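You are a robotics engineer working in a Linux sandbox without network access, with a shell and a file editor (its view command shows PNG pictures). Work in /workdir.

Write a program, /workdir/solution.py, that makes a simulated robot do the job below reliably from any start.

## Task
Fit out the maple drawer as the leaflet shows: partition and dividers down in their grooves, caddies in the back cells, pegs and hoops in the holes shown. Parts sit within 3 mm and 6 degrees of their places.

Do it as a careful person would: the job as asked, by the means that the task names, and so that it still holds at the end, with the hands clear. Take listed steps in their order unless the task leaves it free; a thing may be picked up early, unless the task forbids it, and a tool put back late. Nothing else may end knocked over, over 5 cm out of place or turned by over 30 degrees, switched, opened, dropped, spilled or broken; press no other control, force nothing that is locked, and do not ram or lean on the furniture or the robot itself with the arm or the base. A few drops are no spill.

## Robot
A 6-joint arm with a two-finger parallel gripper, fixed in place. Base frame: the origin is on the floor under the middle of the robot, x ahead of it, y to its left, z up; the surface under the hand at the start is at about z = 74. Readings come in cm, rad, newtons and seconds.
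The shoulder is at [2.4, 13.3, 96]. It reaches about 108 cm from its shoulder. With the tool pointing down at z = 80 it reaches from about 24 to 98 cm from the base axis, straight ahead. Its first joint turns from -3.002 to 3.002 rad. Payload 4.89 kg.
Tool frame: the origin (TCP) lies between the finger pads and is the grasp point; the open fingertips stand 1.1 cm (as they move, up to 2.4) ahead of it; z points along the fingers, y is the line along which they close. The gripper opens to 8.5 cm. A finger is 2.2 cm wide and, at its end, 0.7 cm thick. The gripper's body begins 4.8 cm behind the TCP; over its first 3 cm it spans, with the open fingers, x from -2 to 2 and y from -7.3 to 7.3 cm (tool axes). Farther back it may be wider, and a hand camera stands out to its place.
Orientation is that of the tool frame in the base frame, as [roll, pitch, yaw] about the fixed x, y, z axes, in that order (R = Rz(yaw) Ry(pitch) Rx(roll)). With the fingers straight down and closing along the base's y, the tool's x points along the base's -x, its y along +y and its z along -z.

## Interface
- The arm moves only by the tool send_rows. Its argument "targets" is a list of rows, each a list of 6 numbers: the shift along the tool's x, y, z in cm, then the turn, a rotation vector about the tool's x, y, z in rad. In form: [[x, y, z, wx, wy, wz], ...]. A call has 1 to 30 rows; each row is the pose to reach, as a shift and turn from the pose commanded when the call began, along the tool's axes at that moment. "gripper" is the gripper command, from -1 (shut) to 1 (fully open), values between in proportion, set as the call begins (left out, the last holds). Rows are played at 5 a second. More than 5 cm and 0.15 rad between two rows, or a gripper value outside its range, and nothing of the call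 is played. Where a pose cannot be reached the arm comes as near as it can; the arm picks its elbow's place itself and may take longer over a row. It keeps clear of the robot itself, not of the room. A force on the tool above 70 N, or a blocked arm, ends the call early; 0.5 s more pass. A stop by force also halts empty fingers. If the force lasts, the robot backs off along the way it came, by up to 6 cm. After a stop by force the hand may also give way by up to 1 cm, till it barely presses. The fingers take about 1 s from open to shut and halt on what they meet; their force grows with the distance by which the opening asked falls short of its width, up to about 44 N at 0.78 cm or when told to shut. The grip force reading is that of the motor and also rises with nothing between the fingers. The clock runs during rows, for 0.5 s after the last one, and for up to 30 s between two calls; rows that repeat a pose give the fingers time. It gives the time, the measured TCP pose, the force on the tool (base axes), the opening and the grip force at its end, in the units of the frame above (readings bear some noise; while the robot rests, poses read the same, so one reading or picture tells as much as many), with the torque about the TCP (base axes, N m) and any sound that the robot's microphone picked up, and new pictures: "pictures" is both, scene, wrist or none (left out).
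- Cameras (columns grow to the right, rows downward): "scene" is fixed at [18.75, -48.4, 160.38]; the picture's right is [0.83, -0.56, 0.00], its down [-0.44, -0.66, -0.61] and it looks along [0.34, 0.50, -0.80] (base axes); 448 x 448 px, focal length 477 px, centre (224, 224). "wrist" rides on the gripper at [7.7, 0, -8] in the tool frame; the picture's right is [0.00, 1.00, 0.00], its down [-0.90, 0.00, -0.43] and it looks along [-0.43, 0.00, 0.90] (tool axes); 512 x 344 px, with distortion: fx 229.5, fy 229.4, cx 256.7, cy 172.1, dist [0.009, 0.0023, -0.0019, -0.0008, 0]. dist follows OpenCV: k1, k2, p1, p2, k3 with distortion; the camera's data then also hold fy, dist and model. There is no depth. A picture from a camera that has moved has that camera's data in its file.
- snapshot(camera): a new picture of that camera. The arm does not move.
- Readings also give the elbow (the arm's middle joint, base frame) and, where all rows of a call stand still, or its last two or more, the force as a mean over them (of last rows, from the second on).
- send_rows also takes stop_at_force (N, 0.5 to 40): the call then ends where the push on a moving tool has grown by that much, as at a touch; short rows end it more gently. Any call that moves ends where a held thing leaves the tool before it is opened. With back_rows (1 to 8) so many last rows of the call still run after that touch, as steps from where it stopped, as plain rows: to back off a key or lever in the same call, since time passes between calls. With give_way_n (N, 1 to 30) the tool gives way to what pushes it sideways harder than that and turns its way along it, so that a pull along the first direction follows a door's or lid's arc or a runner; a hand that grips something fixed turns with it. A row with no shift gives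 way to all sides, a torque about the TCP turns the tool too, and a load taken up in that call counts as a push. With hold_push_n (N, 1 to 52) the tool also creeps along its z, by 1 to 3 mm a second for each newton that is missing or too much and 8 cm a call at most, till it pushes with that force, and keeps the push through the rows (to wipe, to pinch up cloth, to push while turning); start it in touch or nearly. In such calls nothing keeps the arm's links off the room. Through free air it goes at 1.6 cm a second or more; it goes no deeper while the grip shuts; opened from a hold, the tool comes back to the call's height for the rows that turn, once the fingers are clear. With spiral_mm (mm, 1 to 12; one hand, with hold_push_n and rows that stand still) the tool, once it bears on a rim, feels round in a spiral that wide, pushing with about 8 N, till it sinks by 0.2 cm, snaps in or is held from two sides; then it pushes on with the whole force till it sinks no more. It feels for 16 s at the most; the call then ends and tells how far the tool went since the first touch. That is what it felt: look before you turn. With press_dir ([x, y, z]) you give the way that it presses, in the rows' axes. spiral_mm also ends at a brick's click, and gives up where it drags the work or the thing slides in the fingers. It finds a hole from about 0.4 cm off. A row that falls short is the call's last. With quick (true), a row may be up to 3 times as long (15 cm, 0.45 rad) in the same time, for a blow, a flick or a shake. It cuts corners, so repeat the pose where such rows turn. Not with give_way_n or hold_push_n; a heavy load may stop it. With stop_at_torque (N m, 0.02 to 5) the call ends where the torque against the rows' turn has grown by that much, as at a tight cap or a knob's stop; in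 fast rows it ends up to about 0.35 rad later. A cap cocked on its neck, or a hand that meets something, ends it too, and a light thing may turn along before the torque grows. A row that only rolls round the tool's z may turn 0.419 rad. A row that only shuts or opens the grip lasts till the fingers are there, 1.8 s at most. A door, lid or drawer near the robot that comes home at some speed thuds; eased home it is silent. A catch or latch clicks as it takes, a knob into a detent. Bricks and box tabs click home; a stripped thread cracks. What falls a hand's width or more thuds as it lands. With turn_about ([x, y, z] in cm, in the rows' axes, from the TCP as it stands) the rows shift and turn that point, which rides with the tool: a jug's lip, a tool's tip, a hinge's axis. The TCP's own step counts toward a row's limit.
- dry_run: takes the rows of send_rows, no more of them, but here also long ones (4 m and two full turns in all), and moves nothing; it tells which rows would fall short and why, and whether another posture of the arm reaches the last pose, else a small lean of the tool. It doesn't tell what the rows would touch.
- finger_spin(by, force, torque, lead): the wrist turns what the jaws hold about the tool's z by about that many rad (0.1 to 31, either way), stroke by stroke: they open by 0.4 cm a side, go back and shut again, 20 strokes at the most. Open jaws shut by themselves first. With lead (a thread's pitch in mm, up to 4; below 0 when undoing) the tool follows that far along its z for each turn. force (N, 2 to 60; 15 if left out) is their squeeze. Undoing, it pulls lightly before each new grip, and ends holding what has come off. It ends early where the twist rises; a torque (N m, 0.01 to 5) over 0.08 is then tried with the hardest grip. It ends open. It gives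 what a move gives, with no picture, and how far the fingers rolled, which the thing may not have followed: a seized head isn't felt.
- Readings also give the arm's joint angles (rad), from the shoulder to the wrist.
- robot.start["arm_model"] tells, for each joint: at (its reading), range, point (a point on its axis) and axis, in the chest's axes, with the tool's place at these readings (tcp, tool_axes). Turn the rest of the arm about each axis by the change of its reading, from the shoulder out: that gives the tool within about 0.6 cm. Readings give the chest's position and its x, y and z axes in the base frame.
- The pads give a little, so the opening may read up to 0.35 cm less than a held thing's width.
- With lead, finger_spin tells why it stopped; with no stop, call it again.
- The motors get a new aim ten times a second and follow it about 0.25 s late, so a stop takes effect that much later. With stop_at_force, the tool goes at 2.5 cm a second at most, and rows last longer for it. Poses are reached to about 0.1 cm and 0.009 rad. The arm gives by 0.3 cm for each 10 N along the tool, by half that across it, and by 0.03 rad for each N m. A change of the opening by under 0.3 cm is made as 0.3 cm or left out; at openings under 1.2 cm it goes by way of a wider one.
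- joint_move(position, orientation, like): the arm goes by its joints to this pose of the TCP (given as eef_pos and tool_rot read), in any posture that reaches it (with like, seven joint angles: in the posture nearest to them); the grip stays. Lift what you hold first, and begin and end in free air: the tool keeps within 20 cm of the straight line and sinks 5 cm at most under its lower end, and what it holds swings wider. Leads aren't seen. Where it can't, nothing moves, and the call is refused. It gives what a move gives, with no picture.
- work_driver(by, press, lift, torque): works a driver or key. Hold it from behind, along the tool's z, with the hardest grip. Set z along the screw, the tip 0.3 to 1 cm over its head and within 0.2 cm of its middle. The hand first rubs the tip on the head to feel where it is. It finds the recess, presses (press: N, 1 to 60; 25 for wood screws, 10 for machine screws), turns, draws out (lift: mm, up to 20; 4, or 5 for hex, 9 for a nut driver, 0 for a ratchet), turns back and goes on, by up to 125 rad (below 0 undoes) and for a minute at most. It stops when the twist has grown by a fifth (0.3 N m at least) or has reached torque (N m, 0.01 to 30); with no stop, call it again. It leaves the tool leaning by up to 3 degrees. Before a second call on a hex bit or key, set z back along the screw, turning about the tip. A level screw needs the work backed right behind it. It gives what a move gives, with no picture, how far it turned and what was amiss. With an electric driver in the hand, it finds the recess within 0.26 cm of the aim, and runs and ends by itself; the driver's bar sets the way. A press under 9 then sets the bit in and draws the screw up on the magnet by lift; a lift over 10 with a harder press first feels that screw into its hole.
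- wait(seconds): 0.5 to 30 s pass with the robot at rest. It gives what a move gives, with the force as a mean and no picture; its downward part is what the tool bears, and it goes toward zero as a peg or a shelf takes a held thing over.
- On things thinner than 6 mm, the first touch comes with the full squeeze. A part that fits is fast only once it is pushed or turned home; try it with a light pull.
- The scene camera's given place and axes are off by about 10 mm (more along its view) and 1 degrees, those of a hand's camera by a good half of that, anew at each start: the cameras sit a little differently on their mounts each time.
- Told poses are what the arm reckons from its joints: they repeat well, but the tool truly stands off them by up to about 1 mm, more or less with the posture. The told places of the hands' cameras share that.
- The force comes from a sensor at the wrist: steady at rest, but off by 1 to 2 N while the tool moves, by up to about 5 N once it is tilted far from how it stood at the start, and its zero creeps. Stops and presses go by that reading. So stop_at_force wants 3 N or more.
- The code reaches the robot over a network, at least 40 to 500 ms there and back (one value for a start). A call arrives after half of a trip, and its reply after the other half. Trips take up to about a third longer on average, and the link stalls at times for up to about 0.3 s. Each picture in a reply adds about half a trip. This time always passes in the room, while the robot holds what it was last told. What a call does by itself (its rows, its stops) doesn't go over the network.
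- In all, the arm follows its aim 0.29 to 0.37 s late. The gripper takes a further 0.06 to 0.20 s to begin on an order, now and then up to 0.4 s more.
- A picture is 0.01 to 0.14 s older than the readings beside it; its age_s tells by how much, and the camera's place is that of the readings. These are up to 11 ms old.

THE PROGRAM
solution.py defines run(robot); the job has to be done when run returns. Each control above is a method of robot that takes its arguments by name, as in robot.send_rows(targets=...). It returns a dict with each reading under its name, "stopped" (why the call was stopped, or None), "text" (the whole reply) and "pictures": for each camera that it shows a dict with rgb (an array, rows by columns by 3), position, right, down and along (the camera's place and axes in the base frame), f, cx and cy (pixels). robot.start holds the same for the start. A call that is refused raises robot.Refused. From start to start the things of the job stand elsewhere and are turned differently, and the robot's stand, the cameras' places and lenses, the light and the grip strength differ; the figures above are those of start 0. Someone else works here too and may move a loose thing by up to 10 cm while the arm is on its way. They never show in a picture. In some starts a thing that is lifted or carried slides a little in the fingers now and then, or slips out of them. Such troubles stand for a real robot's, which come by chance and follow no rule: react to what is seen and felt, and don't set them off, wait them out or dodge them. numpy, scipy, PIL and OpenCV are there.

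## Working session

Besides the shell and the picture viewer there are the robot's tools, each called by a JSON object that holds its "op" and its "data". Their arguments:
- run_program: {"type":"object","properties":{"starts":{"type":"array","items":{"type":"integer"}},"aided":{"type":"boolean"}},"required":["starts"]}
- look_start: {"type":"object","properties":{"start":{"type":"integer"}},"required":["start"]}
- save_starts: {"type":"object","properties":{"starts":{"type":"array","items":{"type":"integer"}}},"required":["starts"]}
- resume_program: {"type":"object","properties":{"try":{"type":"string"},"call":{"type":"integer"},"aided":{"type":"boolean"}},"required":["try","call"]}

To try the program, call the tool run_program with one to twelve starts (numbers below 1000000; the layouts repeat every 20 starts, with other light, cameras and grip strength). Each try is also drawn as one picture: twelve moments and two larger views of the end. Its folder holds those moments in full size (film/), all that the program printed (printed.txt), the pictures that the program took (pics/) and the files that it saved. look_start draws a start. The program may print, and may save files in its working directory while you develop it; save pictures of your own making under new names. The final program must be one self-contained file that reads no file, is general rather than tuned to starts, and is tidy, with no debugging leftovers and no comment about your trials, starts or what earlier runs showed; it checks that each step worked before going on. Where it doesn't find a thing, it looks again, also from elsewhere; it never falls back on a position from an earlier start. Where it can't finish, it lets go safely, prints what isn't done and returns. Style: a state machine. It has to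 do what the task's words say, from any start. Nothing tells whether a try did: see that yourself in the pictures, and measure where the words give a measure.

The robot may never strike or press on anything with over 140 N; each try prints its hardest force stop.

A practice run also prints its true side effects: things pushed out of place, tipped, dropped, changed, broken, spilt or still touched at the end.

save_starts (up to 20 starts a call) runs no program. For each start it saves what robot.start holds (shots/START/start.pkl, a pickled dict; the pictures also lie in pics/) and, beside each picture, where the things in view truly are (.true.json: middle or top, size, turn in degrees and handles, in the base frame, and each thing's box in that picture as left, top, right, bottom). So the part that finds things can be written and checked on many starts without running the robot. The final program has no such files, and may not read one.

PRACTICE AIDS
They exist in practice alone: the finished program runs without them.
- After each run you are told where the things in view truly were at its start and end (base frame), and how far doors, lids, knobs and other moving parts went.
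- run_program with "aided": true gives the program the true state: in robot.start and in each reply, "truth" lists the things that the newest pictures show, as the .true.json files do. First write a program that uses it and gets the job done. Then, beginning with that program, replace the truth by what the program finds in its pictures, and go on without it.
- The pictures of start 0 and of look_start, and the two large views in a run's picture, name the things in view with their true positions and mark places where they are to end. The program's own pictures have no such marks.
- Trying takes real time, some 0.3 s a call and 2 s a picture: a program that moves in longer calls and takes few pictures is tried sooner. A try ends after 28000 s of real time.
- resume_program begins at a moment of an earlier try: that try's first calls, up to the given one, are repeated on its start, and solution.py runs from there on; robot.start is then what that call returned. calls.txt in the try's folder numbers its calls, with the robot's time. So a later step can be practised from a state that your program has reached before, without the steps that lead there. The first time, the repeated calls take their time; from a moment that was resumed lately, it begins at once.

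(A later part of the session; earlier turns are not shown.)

{"op": "run_program", "data": {"starts": [100,101,102,103,104,105,106,107,108,109], "aided": true}}

```text
start 100: the program ran to its end; ended at 25 s after 10 calls; force stops 0; side effects: none; picture: runs/005_start100/film.png
truly, at the start (base frame, cm): maple drawer box middle [51.6, 15.0, 78.3], turned -90.0 degrees; grooved partition middle [52.5, 41.1, 77.8], turned 0.0 degrees; long divider middle [52.5, 45.3, 77.6], turned 0.0 degrees; cross divider middle [52.5, 53.7, 77.6], turned 0.0 degrees; long divider middle [52.5, 49.5, 77.6], turned 0.0 degrees; cross divider middle [52.5, 57.9, 77.6], turned 0.0 degrees; plate peg middle [32.7, 2.1, 77.7], turned -155.0 degrees; plate peg middle [74.6, -26.0, 77.7], turned 91.0 degrees; plate peg middle [69.8, -18.7, 77.7], turned -12.0 degrees; plate peg middle [57.9, -33.3, 75.0], turned -1.0 degrees; lid hoop middle [56.0, -19.0, 79.1], turned -90.0 degrees; lid hoop middle [61.0, -19.0, 79.1], turned -90.0 degrees; lid hoop middle [66.0, -19.0, 79.1], turned -90.0 degrees; lift-out caddy middle [37.9, -11.5, 77.7], turned -95.0 degrees; lift-out caddy middle [41.4, -18.9, 77.7], turned -89.0 degrees; lift-out caddy middle [42.2, -30.1, 77.7], turned -111.0 degrees
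truly, at the end (base frame, cm): maple drawer box middle [51.6, 15.0, 78.3], turned -90.0 degrees; grooved partition middle [52.5, 41.1, 77.8], turned 0.0 degrees; long divider middle [52.5, 45.3, 77.6], turned 0.0 degrees; cross divider middle [52.5, 53.7, 77.6], turned 0.0 degrees; long divider middle [52.5, 49.5, 77.6], turned 0.0 degrees; cross divider middle [52.5, 57.9, 77.6], turned 0.0 degrees; plate peg middle [32.7, 2.1, 77.7], turned -155.0 degrees; plate peg middle [74.6, -26.0, 77.7], turned 91.0 degrees; plate peg middle [69.8, -18.7, 77.7], turned -12.0 degrees; plate peg middle [57.9, -33.3, 75.0], turned -1.0 degrees; lid hoop middle [56.0, -19.0, 79.1], turned -90.0 degrees; lid hoop middle [61.0, -19.0, 79.1], turned -90.0 degrees; lid hoop middle [66.0, -19.0, 79.1], turned -90.0 degrees; lift-out caddy middle [37.9, -11.5, 77.7], turned -95.0 degrees; lift-out caddy middle [41.4, -18.9, 77.7], turned -89.0 degrees; lift-out caddy middle [42.2, -30.1, 77.7], turned -111.0 degrees
go [ 53.62  32.15 112.  ] -> [53.59, 32.15, 111.98] [3.14, 0.004, 3.141] F [-0.1, -0.2, -0.2] T [0.03, -0.02, 0.0] w 8.51 0.0 None 1.2
go [ 59.99  10.   125.08] -> [59.95, 10.04, 125.1] [-3.138, -0.298, 3.141] F [-0.8, 0.8, -1.5] T [-0.12, -0.03, 0.02] w 8.51 0.0 None 3.9
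go [ 59.99 -20.   115.08] -> [60.04, -20.03, 115.11] [-3.138, -0.298, 3.141] F [-0.6, 1.0, -1.4] T [-0.14, -0.01, 0.02] w 8.51 0.1 None 7.0
go [ 62.49 -25.   105.08] -> [62.59, -24.98, 105.09] [-3.138, -0.298, 3.141] F [-0.7, 0.4, -1.3] T [-0.05, -0.03, 0.05] w 8.51 0.1 None 9.1
go [ 75.49 -20.   105.08] -> [75.53, -19.93, 105.1] [-3.138, -0.298, 3.141] F [-0.8, 0.6, -1.0] T [-0.1, -0.08, 0.03] w 8.51 0.1 None 11.3
go [68.22  7.   99.63] -> [68.22, 7.05, 99.64] [3.142, 0.297, 3.14] F [0.8, -0.7, 1.2] T [0.1, 0.14, 0.03] w 8.51 0.0 None 14.3
go [68.22 -5.   99.63] -> [68.26, -5.02, 99.67] [3.142, 0.297, 3.14] F [0.6, -0.4, 1.0] T [0.07, 0.13, 0.02] w 8.51 0.0 None 16.3
go [53.3 15.  98. ] -> [53.29, 14.95, 98.06] [-3.14, 0.004, 3.138] F [0.3, 0.0, 0.0] T [0.02, 0.01, 0.01] w 8.51 0.1 None 19.1
go [58.11 15.   97.46] -> [58.09, 14.99, 97.5] [-3.14, -0.444, 3.14] F [-1.3, 0.9, -2.0] T [-0.11, -0.03, 0.05] w 8.51 0.1 None 21.4
go [58.01 49.   94.46] -> [57.96, 49.0, 94.4] [-3.14, -0.444, 3.14] F [-1.2, 0.8, -2.0] T [-0.12, -0.02, 0.05] w 8.51 0.0 None 24.6

start 101: the program ran to its end; ended at 26 s after 10 calls; force stops 0; side effects: none; picture: runs/005_start101/film.png
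truly, at the start (base frame, cm): maple drawer box middle [51.6, 15.0, 78.3], turned -90.0 degrees; grooved partition middle [52.5, 41.1, 77.8], turned 0.0 degrees; long divider middle [52.5, 45.3, 77.6], turned 0.0 degrees; cross divider middle [52.5, 53.7, 77.6], turned 0.0 degrees; long divider middle [52.5, 49.5, 77.6], turned 0.0 degrees; cross divider middle [52.5, 57.9, 77.6], turned 0.0 degrees; plate peg middle [73.1, -14.5, 77.7], turned -115.0 degrees; plate peg middle [74.1, 2.4, 77.7], turned 128.0 degrees; plate peg middle [74.2, -5.2, 77.7], turned 55.0 degrees; plate peg middle [72.8, -10.2, 77.7], turned -120.0 degrees; lid hoop middle [56.0, -19.0, 79.1], turned -90.0 degrees; lid hoop middle [61.0, -19.0, 79.1], turned -90.0 degrees; lid hoop middle [66.0, -19.0, 79.1], turned -90.0 degrees; lift-out caddy middle [56.3, -36.3, 77.7], turned -122.0 degrees; lift-out caddy middle [40.9, -16.7, 77.7], turned -99.0 degrees; lift-out caddy middle [37.7, -28.9, 77.7], turned 9.0 degrees
truly, at the end (base frame, cm): maple drawer box middle [51.6, 15.0, 78.3], turned -90.0 degrees; grooved partition middle [52.5, 41.1, 77.8], turned 0.0 degrees; long divider middle [52.5, 45.3, 77.6], turned 0.0 degrees; cross divider middle [52.5, 53.7, 77.6], turned 0.0 degrees; long divider middle [52.5, 49.5, 77.6], turned 0.0 degrees; cross divider middle [52.5, 57.9, 77.6], turned 0.0 degrees; plate peg middle [73.1, -14.5, 77.7], turned -115.0 degrees; plate peg middle [74.1, 2.4, 77.7], turned 128.0 degrees; plate peg middle [74.2, -5.2, 77.7], turned 55.0 degrees; plate peg middle [72.8, -10.2, 77.7], turned -120.0 degrees; lid hoop middle [56.0, -19.0, 79.1], turned -90.0 degrees; lid hoop middle [61.0, -19.0, 79.1], turned -90.0 degrees; lid hoop middle [66.0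, -19.0, 79.1], turned -90.0 degrees; lift-out caddy middle [56.3, -36.3, 77.7], turned -122.0 degrees; lift-out caddy middle [40.9, -16.7, 77.7], turned -99.0 degrees; lift-out caddy middle [37.7, -28.9, 77.7], turned 9.0 degrees
go [ 61.35 -11.68 112.  ] -> [61.36, -11.73, 111.98] [-3.14, 0.002, 3.142] F [-0.1, -0.1, -0.7] T [0.02, -0.02, 0.0] w 8.51 0.2 None 1.4
go [ 59.99  10.   125.08] -> [59.97, 9.99, 125.11] [-3.141, -0.295, -3.14] F [0.4, -0.1, -0.4] T [-0.01, 0.06, 0.02] w 8.51 0.0 None 4.3
go [ 59.99 -20.   115.08] -> [60.03, -20.01, 115.11] [-3.141, -0.295, -3.14] F [0.0, 0.5, -0.4] T [-0.09, 0.03, 0.05] w 8.51 0.1 None 7.5
go [ 62.49 -25.   105.08] -> [62.47, -25.02, 105.06] [3.14, -0.297, 3.141] F [0.0, 0.5, -0.5] T [-0.08, 0.01, 0.04] w 8.51 0.1 None 9.6
go [ 75.49 -20.   105.08] -> [75.48, -20.0, 105.11] [3.14, -0.297, -3.14] F [-0.2, 0.1, -0.1] T [-0.03, 0.0, 0.02] w 8.51 0.1 None 11.9
go [68.22  7.   99.63] -> [68.21, 6.99, 99.66] [3.142, 0.298, 3.138] F [0.4, -0.5, 0.3] T [0.09, 0.05, 0.01] w 8.51 0.0 None 15.1
go [68.22 -5.   99.63] -> [68.21, -5.04, 99.67] [3.142, 0.298, 3.138] F [0.0, -0.7, 0.0] T [0.12, 0.0, 0.03] w 8.51 0.0 None 17.1
go [53.3 15.  98. ] -> [53.28, 14.97, 98.03] [-3.14, -0.002, 3.14] F [0.5, -0.1, -0.2] T [0.04, 0.04, 0.0] w 8.51 0.1 None 20.0
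go [58.11 15.   97.46] -> [58.11, 14.98, 97.47] [-3.141, -0.445, -3.141] F [0.3, 0.4, -0.5] T [-0.08, 0.09, 0.05] w 8.51 0.2 None 22.2
go [58.01 49.   94.46] -> [58.0, 48.96, 94.46] [-3.141, -0.445, -3.141] F [0.5, 0.3, -0.6] T [-0.06, 0.1, 0.04] w 8.51 0.1 None 25.6

start 102: the program ran to its end; ended at 24 s after 10 calls; force stops 0; side effects: none; picture: runs/005_start102/film.png
truly, at the start (base frame, cm): maple drawer box middle [60.3, 9.6, 78.3], turned -90.0 degrees; grooved partition middle [62.5, 36.1, 77.8], turned 0.0 degrees; long divider middle [62.5, 40.3, 77.6], turned 0.0 degrees; cross divider middle [62.5, 48.7, 77.6], turned 0.0 degrees; long divider middle [62.5, 44.5, 77.6], turned 0.0 degrees; cross divider middle [62.5, 52.9, 77.6], turned 0.0 degrees; plate peg middle [42.7, -15.8, 77.7], turned 75.0 degrees; plate peg middle [46.9, -29.3, 77.7], turned -120.0 degrees; plate peg middle [76.2, -39.3, 77.7], turned -167.0 degrees; plate peg middle [87.6, -21.6, 77.7], turned -166.0 degrees; lid hoop middle [66.0, -24.0, 79.1], turned -90.0 degrees; lid hoop middle [71.0, -24.0, 79.1], turned -90.0 degrees; lid hoop middle [76.0, -24.0, 79.1], turned -90.0 degrees; lift-out caddy middle [51.1, -18.1, 77.7], turned 68.0 degrees; lift-out caddy middle [65.8, -42.2, 77.7], turned -3.0 degrees; lift-out caddy middle [51.1, -40.8, 77.7], turned -3.0 degrees
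truly, at the end (base frame, cm): maple drawer box middle [60.3, 9.6, 78.3], turned -90.0 degrees; grooved partition middle [62.5, 36.1, 77.8], turned 0.0 degrees; long divider middle [62.5, 40.3, 77.6], turned 0.0 degrees; cross divider middle [62.5, 48.7, 77.6], turned 0.0 degrees; long divider middle [62.5, 44.5, 77.6], turned 0.0 degrees; cross divider middle [62.5, 52.9, 77.6], turned 0.0 degrees; plate peg middle [42.7, -15.8, 77.7], turned 75.0 degrees; plate peg middle [46.9, -29.3, 77.7], turned -120.0 degrees; plate peg middle [76.2, -39.3, 77.7], turned -167.0 degrees; plate peg middle [87.6, -21.6, 77.7], turned -166.0 degrees; lid hoop middle [66.0, -24.0, 79.1], turned -90.0 degrees; lid hoop middle [71.0, -24.0, 79.1], turned -90.0 degrees; lid hoop middle [76.0, -24.0, 79.1], turned -90.0 degrees; lift-out caddy middle [51.1, -18.1, 77.7], turned 68.0 degrees; lift-out caddy middle [65.8, -42.2, 77.7], turned -3.0 degrees; lift-out caddy middle [51.1, -40.8, 77.7], turned -3.0 degrees
go [ 55.27   8.99 112.  ] -> [55.22, 9.03, 111.97] [-3.141, 0.0, -3.141] F [-0.1, -0.7, 0.3] T [0.1, -0.01, -0.01] w 8.52 0.0 None 1.6
go [ 59.99  10.   125.08] -> [59.98, 9.96, 125.07] [-3.142, -0.3, -3.14] F [0.1, 0.7, -0.7] T [-0.09, 0.02, 0.01] w 8.52 0.0 None 3.7
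go [ 59.99 -20.   115.08] -> [60.03, -20.05, 115.07] [3.14, -0.3, -3.14] F [0.4, 0.7, 0.4] T [-0.08, 0.03, 0.02] w 8.52 0.0 None 6.8
go [ 72.49 -30.   105.08] -> [72.51, -30.06, 105.08] [-3.142, -0.3, -3.14] F [0.0, 0.6, 0.8] T [-0.08, -0.06, 0.03] w 8.52 0.0 None 9.2
go [ 85.49 -25.   105.08] -> [79.02, -27.45, 105.04] [-3.14, -0.297, -3.14] F [0.2, 0.5, 0.0] T [-0.07, -0.02, 0.02] w 8.52 0.1 None 10.9
go [78.22  2.   99.63] -> [71.76, -0.46, 99.56] [-3.138, 0.302, 3.138] F [-0.1, -1.3, 0.0] T [0.17, 0.0, 0.07] w 8.52 0.1 None 14.0
go [ 78.22 -10.    99.63] -> [71.76, -12.42, 99.49] [-3.14, 0.3, 3.138] F [-1.2, -1.2, -0.9] T [0.15, -0.16, 0.07] w 8.52 0.1 None 16.0
go [62.   9.6 98. ] -> [55.53, 7.17, 97.8] [-3.14, 0.009, 3.138] F [0.1, -0.9, -0.4] T [0.14, 0.0, 0.0] w 8.52 0.1 None 18.8
go [66.81  9.6  97.46] -> [60.33, 7.14, 97.26] [-3.14, -0.443, 3.14] F [0.3, 0.9, 0.1] T [-0.13, -0.02, 0.05] w 8.52 0.2 None 21.0
go [68.01 44.   94.46] -> [61.54, 41.5, 94.25] [-3.138, -0.443, 3.138] F [0.7, 0.7, 0.0] T [-0.1, 0.03, 0.03] w 8.52 0.1 None 24.2

start 103: the program ran to its end; ended at 22 s after 10 calls; force stops 0; side effects: none; picture: runs/005_start103/film.png
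truly, at the start (base frame, cm): maple drawer box middle [54.6, 9.3, 78.3], turned -90.0 degrees; grooved partition middle [57.5, 36.1, 77.8], turned 0.0 degrees; long divider middle [57.5, 40.3, 77.6], turned 0.0 degrees; cross divider middle [57.5, 48.7, 77.6], turned 0.0 degrees; long divider middle [57.5, 44.5, 77.6], turned 0.0 degrees; cross divider middle [57.5, 52.9, 77.6], turned 0.0 degrees; plate peg middle [78.1, -9.4, 77.7], turned 46.0 degrees; plate peg middle [50.9, -36.0, 77.7], turned 10.0 degrees; plate peg middle [40.2, -35.5, 77.7], turned 47.0 degrees; plate peg middle [74.4, -4.7, 77.7], turned -41.0 degrees; lid hoop middle [61.0, -24.0, 79.1], turned -90.0 degrees; lid hoop middle [66.0, -24.0, 79.1], turned -90.0 degrees; lid hoop middle [71.0, -24.0, 79.1], turned -90.0 degrees; lift-out caddy middle [47.5, -17.3, 77.7], turned -82.0 degrees; lift-out caddy middle [44.9, -26.8, 77.7], turned -168.0 degrees; lift-out caddy middle [68.6, -39.6, 77.7], turned -142.0 degrees
truly, at the end (base frame, cm): maple drawer box middle [54.6, 9.3, 78.3], turned -90.0 degrees; grooved partition middle [57.5, 36.1, 77.8], turned 0.0 degrees; long divider middle [57.5, 40.3, 77.6], turned 0.0 degrees; cross divider middle [57.5, 48.7, 77.6], turned 0.0 degrees; long divider middle [57.5, 44.5, 77.6], turned 0.0 degrees; cross divider middle [57.5, 52.9, 77.6], turned 0.0 degrees; plate peg middle [78.1, -9.4, 77.7], turned 46.0 degrees; plate peg middle [50.9, -36.0, 77.7], turned 10.0 degrees; plate peg middle [40.2, -35.5, 77.7], turned 47.0 degrees; plate peg middle [74.4, -4.7, 77.7], turned -41.0 degrees; lid hoop middle [61.0, -24.0, 79.1], turned -90.0 degrees; lid hoop middle [66.0, -24.0, 79.1], turned -90.0 degrees; lid hoop middle [71.0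, -24.0, 79.1], turned -90.0 degrees; lift-out caddy middle [47.5, -17.3, 77.7], turned -82.0 degrees; lift-out caddy middle [44.9, -26.8, 77.7], turned -168.0 degrees; lift-out caddy middle [68.6, -39.6, 77.7], turned -142.0 degrees
go [ 41.8   19.64 112.  ] -> [41.77, 19.64, 111.99] [3.142, 0.0, 3.142] F [-0.2, 0.3, -0.2] T [-0.04, -0.02, -0.03] w 8.51 0.1 None 1.3
go [ 59.99  10.   125.08] -> [59.97, 9.95, 125.07] [3.142, -0.302, -3.14] F [-0.5, 0.3, 0.5] T [-0.06, -0.07, -0.02] w 8.51 0.1 None 3.8
go [ 59.99 -20.   115.08] -> [59.99, -20.02, 115.05] [3.14, -0.302, -3.14] F [-0.1, -0.1, 0.8] T [0.01, -0.04, -0.03] w 8.51 0.0 None 6.7
go [ 67.49 -30.   105.08] -> [67.47, -30.04, 105.03] [3.14, -0.302, -3.14] F [-0.2, -0.2, 0.7] T [0.02, -0.04, -0.03] w 8.51 0.1 None 8.8
go [ 80.49 -25.   105.08] -> [79.72, -25.18, 105.02] [-3.14, -0.298, -3.14] F [0.1, -0.3, 0.2] T [0.02, -0.01, -0.04] w 8.51 0.0 None 10.4
go [73.22  2.   99.63] -> [72.39, 1.75, 99.5] [3.139, 0.305, -3.14] F [1.1, -0.2, -0.2] T [0.04, 0.15, 0.04] w 8.51 0.0 None 13.3
go [ 73.22 -10.    99.63] -> [72.39, -10.28, 99.47] [3.139, 0.305, -3.14] F [0.7, 0.4, 0.2] T [-0.04, 0.11, 0.02] w 8.51 0.0 None 15.0
go [56.3  9.3 98. ] -> [55.53, 9.05, 97.8] [-3.138, 0.004, -3.141] F [0.4, -0.2, 0.1] T [0.03, 0.06, 0.01] w 8.51 0.0 None 17.5
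go [61.11  9.3  97.46] -> [60.31, 9.04, 97.25] [-3.138, -0.447, 3.14] F [-0.4, -0.1, 1.1] T [0.0, -0.1, -0.04] w 8.51 0.1 None 19.5
go [63.01 44.   94.46] -> [62.22, 43.76, 94.27] [-3.138, -0.445, 3.14] F [-0.1, -0.5, 0.6] T [0.04, -0.06, -0.06] w 8.51 0.1 None 22.4

start 104: the program ran to its end; ended at 20 s after 10 calls; force stops 0; side effects: none; picture: runs/005_start104/film.png
truly, at the start (base frame, cm): maple drawer box middle [71.6, 5.0, 78.3], turned -90.0 degrees; grooved partition middle [72.5, 31.1, 77.8], turned 0.0 degrees; long divider middle [72.5, 35.3, 77.6], turned 0.0 degrees; cross divider middle [72.5, 43.7, 77.6], turned 0.0 degrees; long divider middle [72.5, 39.5, 77.6], turned 0.0 degrees; cross divider middle [72.5, 47.9, 77.6], turned 0.0 degrees; plate peg middle [99.4, -26.5, 77.7], turned 162.0 degrees; plate peg middle [64.0, -46.9, 77.7], turned 26.0 degrees; plate peg middle [56.8, -32.5, 77.7], turned -89.0 degrees; plate peg middle [67.2, -19.5, 77.7], turned 139.0 degrees; lid hoop middle [76.0, -29.0, 79.1], turned -90.0 degrees; lid hoop middle [81.0, -29.0, 79.1], turned -90.0 degrees; lid hoop middle [86.0, -29.0, 79.1], turned -90.0 degrees; lift-out caddy middle [58.5, -24.2, 77.7], turned 103.0 degrees; lift-out caddy middle [83.0, -47.2, 77.7], turned -110.0 degrees; lift-out caddy middle [60.9, -39.5, 77.7], turned 52.0 degrees
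truly, at the end (base frame, cm): maple drawer box middle [71.6, 5.0, 78.3], turned -90.0 degrees; grooved partition middle [72.5, 31.1, 77.8], turned 0.0 degrees; long divider middle [72.5, 35.3, 77.6], turned 0.0 degrees; cross divider middle [72.5, 43.7, 77.6], turned 0.0 degrees; long divider middle [72.5, 39.5, 77.6], turned 0.0 degrees; cross divider middle [72.5, 47.9, 77.6], turned 0.0 degrees; plate peg middle [99.4, -26.5, 77.7], turned 162.0 degrees; plate peg middle [64.0, -46.9, 77.7], turned 26.0 degrees; plate peg middle [56.8, -32.5, 77.7], turned -89.0 degrees; plate peg middle [67.2, -19.5, 77.7], turned 139.0 degrees; lid hoop middle [76.0, -29.0, 79.1], turned -90.0 degrees; lid hoop middle [81.0, -29.0, 79.1], turned -90.0 degrees; lid hoop middle [86.0, -29.0, 79.1], turned -90.0 degrees; lift-out caddy middle [58.5, -24.2, 77.7], turned 103.0 degrees; lift-out caddy middle [83.0, -47.2, 77.7], turned -110.0 degrees; lift-out caddy middle [60.9, -39.5, 77.7], turned 52.0 degrees
go [ 55.41   2.92 112.  ] -> [55.42, 2.9, 112.03] [3.14, 0.0, -3.14] F [-0.5, -0.5, -0.3] T [0.05, -0.06, -0.01] w 8.52 0.2 None 0.8
go [ 59.99  10.   125.08] -> [59.99, 9.95, 125.09] [3.138, -0.299, -3.14] F [-0.4, 0.4, -0.8] T [-0.05, -0.02, 0.03] w 8.52 0.0 None 2.7
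go [ 59.99 -20.   115.08] -> [59.92, -20.07, 115.09] [-3.14, -0.3, -3.142] F [0.5, 0.1, -0.5] T [-0.01, 0.07, 0.05] w 8.52 0.2 None 5.4
go [ 82.49 -35.   105.08] -> [76.35, -31.04, 107.7] [-3.138, -0.296, 3.141] F [-0.3, 0.5, 0.2] T [-0.06, -0.04, 0.03] w 8.52 0.1 None 7.3
go [ 95.49 -30.   105.08] -> [76.5, -30.9, 107.6] [-3.136, -0.295, -3.141] F [0.4, 0.2, -0.5] T [-0.04, 0.07, 0.04] w 8.52 0.0 None 8.2
go [88.22 -3.   99.63] -> [69.3, -3.95, 102.06] [-3.14, 0.308, 3.14] F [-1.4, -0.1, 0.5] T [-0.04, -0.17, -0.02] w 8.52 0.1 None 11.1
go [ 88.22 -15.    99.63] -> [69.26, -15.96, 102.11] [-3.142, 0.308, 3.14] F [-1.1, -0.2, 0.5] T [0.01, -0.12, -0.01] w 8.52 0.0 None 12.8
go [73.3  5.  98. ] -> [54.34, 4.08, 100.3] [-3.14, 0.007, -3.138] F [-0.2, 0.1, -0.1] T [0.0, -0.05, 0.0] w 8.52 0.0 None 15.3
go [78.11  5.   97.46] -> [59.15, 4.08, 99.77] [-3.136, -0.435, 3.142] F [0.9, 0.3, 0.0] T [-0.04, 0.1, 0.06] w 8.52 0.1 None 17.1
go [78.01 39.   94.46] -> [59.09, 38.07, 96.68] [-3.135, -0.434, 3.14] F [0.5, 0.0, -1.0] T [0.0, 0.12, 0.02] w 8.52 0.1 None 20.0

start 105: the program ran to its end; ended at 26 s after 10 calls; force stops 0; side effects: none; picture: runs/005_start105/film.png
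truly, at the start (base frame, cm): maple drawer box middle [65.6, 20.3, 78.3], turned -92.0 degrees; grooved partition middle [67.5, 46.1, 77.8], turned 0.0 degrees; long divider middle [67.5, 50.3, 77.6], turned 0.0 degrees; cross divider middle [67.5, 58.7, 77.6], turned 0.0 degrees; long divider middle [67.5, 54.5, 77.6], turned 0.0 degrees; cross divider middle [67.5, 62.9, 77.6], turned 0.0 degrees; plate peg middle [49.2, -13.7, 77.7], turned 124.0 degrees; plate peg middle [86.4, -16.0, 77.7], turned 6.0 degrees; plate peg middle [71.2, -28.6, 77.7], turned 96.0 degrees; plate peg middle [72.5, -35.4, 77.7], turned -17.0 degrees; lid hoop middle [71.0, -14.0, 79.1], turned -90.0 degrees; lid hoop middle [76.0, -14.0, 79.1], turned -90.0 degrees; lid hoop middle [81.0, -14.0, 79.1], turned -90.0 degrees; lift-out caddy middle [53.0, -6.4, 77.7], turned -96.0 degrees; lift-out caddy middle [57.0, -18.3, 77.7], turned -101.0 degrees; lift-out caddy middle [53.3, -35.2, 77.7], turned 23.0 degrees
truly, at the end (base frame, cm): maple drawer box middle [65.6, 20.3, 78.3], turned -92.0 degrees; grooved partition middle [67.5, 46.1, 77.8], turned 0.0 degrees; long divider middle [67.5, 50.3, 77.6], turned 0.0 degrees; cross divider middle [67.5, 58.7, 77.6], turned 0.0 degrees; long divider middle [67.5, 54.5, 77.6], turned 0.0 degrees; cross divider middle [67.5, 62.9, 77.6], turned 0.0 degrees; plate peg middle [49.2, -13.7, 77.7], turned 124.0 degrees; plate peg middle [86.4, -16.0, 77.7], turned 6.0 degrees; plate peg middle [71.2, -28.6, 77.7], turned 96.0 degrees; plate peg middle [72.5, -35.4, 77.7], turned -17.0 degrees; lid hoop middle [71.0, -14.0, 79.1], turned -90.0 degrees; lid hoop middle [76.0, -14.0, 79.1], turned -90.0 degrees; lid hoop middle [81.0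, -14.0, 79.1], turned -90.0 degrees; lift-out caddy middle [53.0, -6.4, 77.7], turned -96.0 degrees; lift-out caddy middle [57.0, -18.3, 77.7], turned -101.0 degrees; lift-out caddy middle [53.3, -35.2, 77.7], turned 23.0 degrees
go [ 60.39  15.5  112.  ] -> [60.38, 15.52, 112.08] [-3.14, 0.002, 3.141] F [-0.1, 0.3, 0.1] T [-0.07, -0.04, 0.0] w 8.52 0.0 None 1.4
go [ 59.99  10.   125.08] -> [60.04, 10.01, 125.07] [3.142, -0.299, -3.14] F [0.8, -1.0, 0.4] T [0.1, 0.1, -0.06] w 8.52 0.0 None 3.6
go [ 59.99 -20.   115.08] -> [59.99, -19.98, 115.06] [3.14, -0.3, -3.14] F [0.2, -0.4, 1.3] T [0.05, -0.01, -0.04] w 8.52 0.0 None 6.9
go [ 77.49 -20.   105.08] -> [77.48, -19.98, 105.05] [3.142, -0.3, -3.14] F [0.7, -0.7, 0.7] T [0.07, 0.06, -0.03] w 8.52 0.1 None 9.7
go [ 90.49 -15.   105.08] -> [81.49, -18.36, 105.02] [-3.14, -0.297, -3.14] F [0.5, -0.2, 0.7] T [0.01, 0.04, 0.0] w 8.52 0.1 None 11.2
go [83.22 12.   99.63] -> [74.18, 8.61, 99.52] [3.141, 0.303, -3.138] F [-0.9, 0.5, -0.4] T [-0.08, -0.17, 0.03] w 8.52 0.1 None 14.5
go [83.22  0.   99.63] -> [74.18, -3.43, 99.53] [3.14, 0.302, -3.138] F [-0.7, 1.0, -1.0] T [-0.13, -0.16, -0.01] w 8.52 0.1 None 16.6
go [67.3 20.3 98. ] -> [58.24, 16.86, 97.88] [-3.138, 0.005, -3.142] F [0.0, -0.4, -0.2] T [0.05, -0.03, 0.01] w 8.52 0.1 None 19.6
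go [72.11 20.3  97.46] -> [62.98, 16.85, 97.28] [3.142, -0.441, -3.14] F [0.3, -0.9, 1.3] T [0.11, -0.05, -0.08] w 8.52 0.0 None 21.9
go [73.01 54.   94.46] -> [63.87, 50.6, 94.27] [3.142, -0.44, -3.14] F [1.0, -1.2, 1.8] T [0.15, 0.0, -0.11] w 8.52 0.1 None 25.2

start 106: the program ran to its end; ended at 26 s after 10 calls; force stops 0; side effects: none; picture: runs/005_start106/film.png
truly, at the start (base frame, cm): maple drawer box middle [59.4, 9.5, 78.3], turned -90.0 degrees; grooved partition middle [57.5, 36.1, 77.8], turned 0.0 degrees; long divider middle [57.5, 40.3, 77.6], turned 0.0 degrees; cross divider middle [57.5, 48.7, 77.6], turned 0.0 degrees; long divider middle [57.5, 44.5, 77.6], turned 0.0 degrees; cross divider middle [57.5, 52.9, 77.6], turned 0.0 degrees; plate peg middle [78.8, -14.7, 77.7], turned -10.0 degrees; plate peg middle [38.1, -23.6, 77.7], turned -32.0 degrees; plate peg middle [39.8, -38.7, 77.7], turned -52.0 degrees; plate peg middle [83.1, -16.1, 77.7], turned 91.0 degrees; lid hoop middle [61.0, -24.0, 79.1], turned -90.0 degrees; lid hoop middle [66.0, -24.0, 79.1], turned -90.0 degrees; lid hoop middle [71.0, -24.0, 79.1], turned -90.0 degrees; lift-out caddy middle [45.0, -17.2, 77.7], turned -79.0 degrees; lift-out caddy middle [46.7, -26.7, 77.7], turned -74.0 degrees; lift-out caddy middle [47.1, -38.6, 77.7], turned 158.0 degrees
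truly, at the end (base frame, cm): maple drawer box middle [59.4, 9.5, 78.3], turned -90.0 degrees; grooved partition middle [57.5, 36.1, 77.8], turned 0.0 degrees; long divider middle [57.5, 40.3, 77.6], turned 0.0 degrees; cross divider middle [57.5, 48.7, 77.6], turned 0.0 degrees; long divider middle [57.5, 44.5, 77.6], turned 0.0 degrees; cross divider middle [57.5, 52.9, 77.6], turned 0.0 degrees; plate peg middle [78.8, -14.7, 77.7], turned -10.0 degrees; plate peg middle [38.1, -23.6, 77.7], turned -32.0 degrees; plate peg middle [39.8, -38.7, 77.7], turned -52.0 degrees; plate peg middle [83.1, -16.1, 77.7], turned 91.0 degrees; lid hoop middle [61.0, -24.0, 79.1], turned -90.0 degrees; lid hoop middle [66.0, -24.0, 79.1], turned -90.0 degrees; lid hoop middle [71.0, -24.0, 79.1], turned -90.0 degrees; lift-out caddy middle [45.0, -17.2, 77.7], turned -79.0 degrees; lift-out caddy middle [46.7, -26.7, 77.7], turned -74.0 degrees; lift-out caddy middle [47.1, -38.6, 77.7], turned 158.0 degrees
go [ 54.03  14.93 112.  ] -> [53.99, 14.92, 112.04] [3.138, 0.0, 3.142] F [-0.3, 0.1, -0.4] T [-0.03, -0.03, -0.03] w 8.51 0.1 None 1.6
go [ 59.99  10.   125.08] -> [59.97, 10.01, 125.08] [-3.14, -0.3, -3.141] F [0.1, -0.7, 1.1] T [0.08, -0.03, -0.04] w 8.51 0.1 None 3.7
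go [ 59.99 -20.   115.08] -> [59.99, -20.02, 115.08] [-3.14, -0.302, 3.142] F [0.3, -0.5, 0.8] T [0.08, 0.03, -0.03] w 8.51 0.1 None 7.0
go [ 67.49 -30.   105.08] -> [67.51, -30.03, 105.15] [-3.14, -0.302, 3.142] F [0.2, -0.8, 1.3] T [0.1, -0.01, -0.03] w 8.51 0.1 None 9.5
go [ 80.49 -25.   105.08] -> [79.7, -25.25, 105.04] [-3.138, -0.298, -3.141] F [-0.4, -0.6, 1.8] T [0.08, -0.13, -0.04] w 8.51 0.0 None 11.7
go [73.22  2.   99.63] -> [72.44, 1.81, 99.51] [-3.14, 0.304, -3.136] F [-0.5, 0.9, -0.5] T [-0.12, -0.11, -0.02] w 8.51 0.0 None 14.9
go [ 73.22 -10.    99.63] -> [72.43, -10.25, 99.49] [-3.14, 0.302, -3.136] F [0.5, 1.0, -0.7] T [-0.15, 0.04, -0.05] w 8.51 0.1 None 17.0
go [61.1  9.5 98. ] -> [60.31, 9.26, 97.8] [-3.142, 0.003, -3.14] F [0.3, -0.3, 0.1] T [0.05, 0.03, -0.01] w 8.51 0.0 None 19.7
go [65.91  9.5  97.46] -> [65.1, 9.19, 97.29] [-3.142, -0.441, -3.138] F [-0.1, -1.6, 1.3] T [0.21, -0.07, -0.13] w 8.51 0.0 None 22.0
go [63.01 44.   94.46] -> [62.21, 43.76, 94.2] [-3.142, -0.441, -3.138] F [0.2, -1.3, 0.7] T [0.18, -0.02, -0.11] w 8.51 0.0 None 25.3

start 107: the program ran to its end; ended at 27 s after 10 calls; force stops 0; side effects: none; picture: runs/005_start107/film.png
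truly, at the start (base frame, cm): maple drawer box middle [61.6, 10.0, 78.3], turned -90.0 degrees; grooved partition middle [62.5, 36.1, 77.8], turned 0.0 degrees; long divider middle [62.5, 40.3, 77.6], turned 0.0 degrees; cross divider middle [62.5, 48.7, 77.6], turned 0.0 degrees; long divider middle [62.5, 44.5, 77.6], turned 0.0 degrees; cross divider middle [62.5, 52.9, 77.6], turned 0.0 degrees; plate peg middle [71.6, -35.2, 77.7], turned -167.0 degrees; plate peg middle [88.3, -21.3, 77.7], turned -12.0 degrees; plate peg middle [82.2, -5.8, 77.7], turned -56.0 degrees; plate peg middle [81.7, -10.7, 77.7], turned 127.0 degrees; lid hoop middle [66.0, -24.0, 79.1], turned -90.0 degrees; lid hoop middle [71.0, -24.0, 79.1], turned -90.0 degrees; lid hoop middle [76.0, -24.0, 79.1], turned -90.0 degrees; lift-out caddy middle [49.6, -18.3, 77.7], turned -34.0 degrees; lift-out caddy middle [65.2, -43.2, 77.7], turned -88.0 degrees; lift-out caddy middle [47.4, -34.5, 77.7], turned 80.0 degrees
truly, at the end (base frame, cm): maple drawer box middle [61.6, 10.0, 78.3], turned -90.0 degrees; grooved partition middle [62.5, 36.1, 77.8], turned 0.0 degrees; long divider middle [62.5, 40.3, 77.6], turned 0.0 degrees; cross divider middle [62.5, 48.7, 77.6], turned 0.0 degrees; long divider middle [62.5, 44.5, 77.6], turned 0.0 degrees; cross divider middle [62.5, 52.9, 77.6], turned 0.0 degrees; plate peg middle [88.3, -21.3, 77.7], turned -12.0 degrees; plate peg middle [82.2, -5.8, 77.7], turned -56.0 degrees; plate peg middle [81.7, -10.7, 77.7], turned 127.0 degrees; lift-out caddy middle [49.6, -18.3, 77.7], turned -34.0 degrees; leaflet middle [93.7, 20.8, 87.3], turned -81.0 degrees
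go [ 32.73 -35.   112.  ] -> [32.75, -34.99, 112.02] [-3.14, 0.0, -3.14] F [0.5, 0.1, -0.6] T [-0.01, 0.08, -0.01] w 8.53 0.1 None 1.0
go [ 59.99  10.   125.08] -> [60.0, 10.05, 125.03] [3.142, -0.302, -3.138] F [0.0, 0.0, -0.7] T [0.03, 0.05, 0.0] w 8.53 0.0 None 5.1
go [ 59.99 -20.   115.08] -> [59.97, -20.03, 115.04] [3.142, -0.302, -3.138] F [-0.3, 0.0, -1.2] T [0.03, 0.03, 0.0] w 8.53 0.1 None 8.4
go [ 72.49 -30.   105.08] -> [72.46, -30.0, 105.05] [3.142, -0.302, -3.138] F [-0.6, -0.2, -0.9] T [0.04, -0.02, 0.01] w 8.53 0.0 None 11.0
go [ 85.49 -25.   105.08] -> [79.0, -27.44, 104.95] [-3.14, -0.298, -3.138] F [-0.9, -0.2, -0.5] T [0.02, -0.09, -0.01] w 8.53 0.1 None 12.8
go [78.22  2.   99.63] -> [71.71, -0.41, 99.52] [-3.141, 0.298, 3.14] F [0.6, -1.2, -0.4] T [0.16, 0.04, 0.05] w 8.53 0.1 None 16.1
go [ 78.22 -10.    99.63] -> [71.75, -12.42, 99.52] [-3.138, 0.303, -3.14] F [1.2, -0.2, -0.2] T [0.01, 0.14, -0.01] w 8.53 0.0 None 18.3
go [63.3 10.  98. ] -> [56.83, 7.6, 97.8] [-3.137, 0.005, 3.138] F [0.8, -1.1, -0.2] T [0.16, 0.1, 0.02] w 8.53 0.1 None 21.2
go [68.11 10.   97.46] -> [61.59, 7.56, 97.29] [-3.138, -0.445, 3.138] F [-1.2, -0.3, -1.2] T [0.02, -0.07, -0.03] w 8.53 0.0 None 23.5
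go [68.01 44.   94.46] -> [61.48, 41.54, 94.24] [-3.138, -0.445, 3.138] F [-0.7, -0.1, -0.5] T [0.02, -0.06, -0.01] w 8.53 0.1 None 26.9

start 108: the program ran to its end; ended at 24 s after 10 calls; force stops 0; side effects: none; picture: runs/005_start108/film.png
truly, at the start (base frame, cm): maple drawer box middle [72.3, 5.0, 78.3], turned 90.0 degrees; grooved partition middle [72.5, 31.1, 77.8], turned 0.0 degrees; long divider middle [72.5, 35.3, 77.6], turned 0.0 degrees; cross divider middle [72.5, 43.7, 77.6], turned 0.0 degrees; long divider middle [72.5, 39.5, 77.6], turned 0.0 degrees; cross divider middle [72.5, 47.9, 77.6], turned 0.0 degrees; plate peg middle [79.2, -43.1, 77.7], turned -72.0 degrees; plate peg middle [92.2, -41.9, 77.7], turned -155.0 degrees; plate peg middle [97.2, -13.5, 77.7], turned -136.0 degrees; plate peg middle [67.8, -45.1, 77.7], turned 171.0 degrees; lid hoop middle [76.0, -29.0, 79.1], turned -90.0 degrees; lid hoop middle [81.0, -29.0, 79.1], turned -90.0 degrees; lid hoop middle [86.0, -29.0, 79.1], turned -90.0 degrees; lift-out caddy middle [59.2, -20.9, 77.7], turned -91.0 degrees; lift-out caddy middle [61.4, -30.3, 77.7], turned 89.0 degrees; lift-out caddy middle [60.8, -38.2, 77.7], turned -92.0 degrees
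truly, at the end (base frame, cm): maple drawer box middle [72.3, 5.0, 78.3], turned 90.0 degrees; grooved partition middle [72.5, 31.1, 77.8], turned 0.0 degrees; long divider middle [72.5, 35.3, 77.6], turned 0.0 degrees; cross divider middle [72.5, 43.7, 77.6], turned 0.0 degrees; long divider middle [72.5, 39.5, 77.6], turned 0.0 degrees; cross divider middle [72.5, 47.9, 77.6], turned 0.0 degrees; plate peg middle [79.2, -43.1, 77.7], turned -72.0 degrees; plate peg middle [92.2, -41.9, 77.7], turned -155.0 degrees; plate peg middle [97.2, -13.5, 77.7], turned -136.0 degrees; plate peg middle [67.8, -45.1, 77.7], turned 171.0 degrees; lid hoop middle [76.0, -29.0, 79.1], turned -90.0 degrees; lid hoop middle [81.0, -29.0, 79.1], turned -90.0 degrees; lid hoop middle [86.0, -29.0, 79.1], turned -90.0 degrees; lift-out caddy middle [61.4, -30.3, 77.7], turned 89.0 degrees; lift-out caddy middle [60.8, -38.2, 77.7], turned -92.0 degrees
go [ 36.24 -32.36 112.  ] -> [36.26, -32.36, 112.02] [-3.14, 0.0, -3.138] F [-0.9, -0.2, -0.5] T [0.01, -0.14, -0.01] w 8.53 0.1 None 1.3
go [ 59.99  10.   125.08] -> [59.97, 9.98, 125.09] [-3.14, -0.297, 3.138] F [-1.1, 0.0, 0.0] T [-0.01, -0.17, -0.01] w 8.53 0.1 None 5.1
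go [ 59.99 -20.   115.08] -> [60.0, -20.02, 115.1] [-3.14, -0.299, 3.138] F [-0.6, 0.7, 0.7] T [-0.11, -0.11, 0.03] w 8.53 0.1 None 8.1
go [ 82.49 -35.   105.08] -> [76.38, -30.94, 107.82] [-3.138, -0.293, 3.138] F [-1.1, -0.1, 0.1] T [0.0, -0.18, 0.01] w 8.53 0.0 None 10.2
go [ 95.49 -30.   105.08] -> [76.46, -30.75, 107.79] [-3.14, -0.295, 3.138] F [-0.6, 0.1, -0.1] T [-0.04, -0.11, 0.01] w 8.53 0.0 None 11.3
go [88.22 -3.   99.63] -> [69.2, -3.79, 102.19] [-3.138, 0.309, 3.14] F [0.1, -0.3, 0.5] T [0.04, 0.04, 0.01] w 8.53 0.0 None 14.3
go [ 88.22 -15.    99.63] -> [69.22, -15.83, 102.24] [-3.138, 0.309, 3.141] F [-0.1, 0.3, -0.1] T [-0.03, 0.0, -0.03] w 8.53 0.1 None 16.3
go [74.  5. 98.] -> [54.95, 4.17, 100.44] [-3.134, 0.007, 3.14] F [-0.1, -0.1, 0.6] T [0.01, -0.03, -0.01] w 8.53 0.0 None 18.9
go [78.81  5.   97.46] -> [59.77, 4.17, 99.97] [-3.14, -0.438, -3.142] F [-1.2, 0.0, 0.2] T [-0.04, -0.18, 0.0] w 8.53 0.2 None 21.0
go [78.01 39.   94.46] -> [58.99, 38.15, 96.85] [-3.14, -0.436, -3.142] F [-0.8, 0.3, 0.0] T [-0.06, -0.12, 0.02] w 8.53 0.1 None 24.1

start 109: the program ran to its end; ended at 27 s after 10 calls; force stops 0; side effects: none; picture: runs/005_start109/film.png
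truly, at the start (base frame, cm): maple drawer box middle [60.6, 9.6, 78.3], turned -90.0 degrees; grooved partition middle [62.5, 36.1, 77.8], turned 0.0 degrees; long divider middle [62.5, 40.3, 77.6], turned 0.0 degrees; cross divider middle [62.5, 48.7, 77.6], turned 0.0 degrees; long divider middle [62.5, 44.5, 77.6], turned 0.0 degrees; cross divider middle [62.5, 52.9, 77.6], turned 0.0 degrees; plate peg middle [83.7, -7.1, 77.7], turned 104.0 degrees; plate peg middle [63.4, -41.3, 77.7], turned -73.0 degrees; plate peg middle [58.2, -39.3, 77.7], turned -67.0 degrees; plate peg middle [74.0, -38.5, 75.0], turned -179.0 degrees; lid hoop middle [66.0, -24.0, 79.1], turned -90.0 degrees; lid hoop middle [71.0, -24.0, 79.1], turned -90.0 degrees; lid hoop middle [76.0, -24.0, 79.1], turned -90.0 degrees; lift-out caddy middle [50.2, -16.5, 77.7], turned -90.0 degrees; lift-out caddy middle [47.9, -29.5, 77.7], turned -61.0 degrees; lift-out caddy middle [49.0, -39.1, 77.7], turned -72.0 degrees
truly, at the end (base frame, cm): maple drawer box middle [60.6, 9.6, 78.3], turned -90.0 degrees; grooved partition middle [62.5, 36.1, 77.8], turned 0.0 degrees; long divider middle [62.5, 40.3, 77.6], turned 0.0 degrees; cross divider middle [62.5, 48.7, 77.6], turned 0.0 degrees; long divider middle [62.5, 44.5, 77.6], turned 0.0 degrees; cross divider middle [62.5, 52.9, 77.6], turned 0.0 degrees; plate peg middle [83.7, -7.1, 77.7], turned 104.0 degrees; plate peg middle [63.4, -41.3, 77.7], turned -73.0 degrees; plate peg middle [58.2, -39.3, 77.7], turned -67.0 degrees; plate peg middle [74.0, -38.5, 75.0], turned -179.0 degrees; lid hoop middle [66.0, -24.0, 79.1], turned -90.0 degrees; lid hoop middle [71.0, -24.0, 79.1], turned -90.0 degrees; lid hoop middle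 [76.0, -24.0, 79.1], turned -90.0 degrees; lift-out caddy middle [50.2, -16.5, 77.7], turned -90.0 degrees; lift-out caddy middle [47.9, -29.5, 77.7], turned -61.0 degrees
go [ 56.58 -29.33 112.  ] -> [56.59, -29.33, 111.97] [-3.141, 0.0, -3.141] F [-0.3, 0.6, -0.4] T [-0.08, -0.02, -0.02] w 8.51 0.0 None 1.5
go [ 59.99  10.   125.08] -> [60.03, 10.0, 125.1] [-3.138, -0.298, 3.141] F [-0.2, -1.2, 0.1] T [0.17, -0.03, -0.06] w 8.51 0.0 None 5.0
go [ 59.99 -20.   115.08] -> [60.03, -20.0, 115.08] [3.141, -0.3, 3.141] F [0.0, 0.0, 0.0] T [0.01, 0.03, -0.01] w 8.51 0.0 None 8.5
go [ 72.49 -30.   105.08] -> [72.52, -29.93, 105.07] [-3.14, -0.3, 3.141] F [-0.3, -0.2, 0.3] T [0.02, -0.03, -0.03] w 8.51 0.0 None 11.0
go [ 85.49 -25.   105.08] -> [78.98, -27.49, 105.02] [-3.14, -0.298, -3.14] F [-0.7, -0.3, 0.0] T [0.05, -0.08, -0.01] w 8.51 0.1 None 12.8
go [78.22  2.   99.63] -> [71.64, -0.49, 99.62] [3.141, 0.302, 3.138] F [0.3, -0.3, 0.5] T [0.04, 0.04, 0.0] w 8.51 0.0 None 16.1
go [ 78.22 -10.    99.63] -> [71.68, -12.49, 99.6] [3.141, 0.302, 3.138] F [-0.2, 1.1, 0.2] T [-0.15, 0.0, -0.03] w 8.51 0.1 None 18.2
go [62.3  9.6 98. ] -> [55.76, 7.12, 97.9] [3.14, 0.007, 3.138] F [0.2, -0.6, -0.8] T [0.09, 0.03, -0.01] w 8.51 0.1 None 21.1
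go [67.11  9.6  97.46] -> [60.51, 7.15, 97.39] [-3.141, -0.445, 3.138] F [-0.5, -0.7, -0.2] T [0.12, -0.03, -0.06] w 8.51 0.1 None 23.4
go [68.01 44.   94.46] -> [61.47, 41.53, 94.36] [-3.14, -0.445, 3.138] F [-0.6, -1.0, 0.3] T [0.17, -0.07, -0.09] w 8.51 0.0 None 26.7
```

```bash
cd /workdir; python3 -c "
import pickle,cv2,numpy as np
ims=[]
for s in range(100,110):
    L=pickle.load(open(f'runs/005_start{s}/log.pkl','rb'))
    im=np.ascontiguousarray(L[5]['pictures']['wrist']['rgb'][::-1,::-1,::-1])[60:300,30:480]
    im=cv2.resize(im,None,fx=1.45,fy=1.45,interpolation=cv2.INTER_CUBIC)
    cv2.putText(im,str(s),(5,25),0,0.8,(0,255,255),2); ims.append(im)
ims+=[ims[0]*0]*2
cv2.imwrite('dev/t.png',np.vstack([np.hstack(ims[i:i+3]) for i in (0,3,6,9)]))
"; grep -h -i "short\|reach" -r runs/005_start104/printed.txt | head -3; python3 -c "
import pickle
L=pickle.load(open('/workdir/runs/005_start104/log.pkl','rb'))
print(L[3]['text']); print(L[3].keys())"
```

```text
clock: 7.3
eef_pos: [76.35, -31.04, 107.7]
tool_rot: [-3.138, -0.296, 3.141]
wrist_force: [-0.3, 0.5, 0.2]
wrist_torque: [-0.06, -0.04, 0.03]
width: 8.52
gripper_force: 0.1
joint angles: [-0.541, 1.072, 0.0, 0.051, 0.867, 1.726, -0.522]
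elbow: [38.31, -18.6, 116.39]
out of reach, approached as far as the arm can: row 6 (row 6: joint 3 at its end (1 is at the shoulder); short by 0.6 cm and 0.0 rad)
joints allow a turn about the tool's z of: [3.491, -2.443]
chest position: [0.0, -0.02, 96.0]
chest axes: [[1.0, 0.0, 0.0], [0.0, 1.0, 0.0], [0.0, 0.0, 1.0]]
dict_keys(['stopped', 'text', 'clock', 'eef_pos', 'tool_rot', 'wrist_force', 'wrist_torque', 'width', 'gripper_force', 'joint angles', 'elbow', 'out of reach, approached as far as the arm can', "joints allow a turn about the tool's z of", 'chest position', 'chest axes', 'truth', 'pictures'])
```

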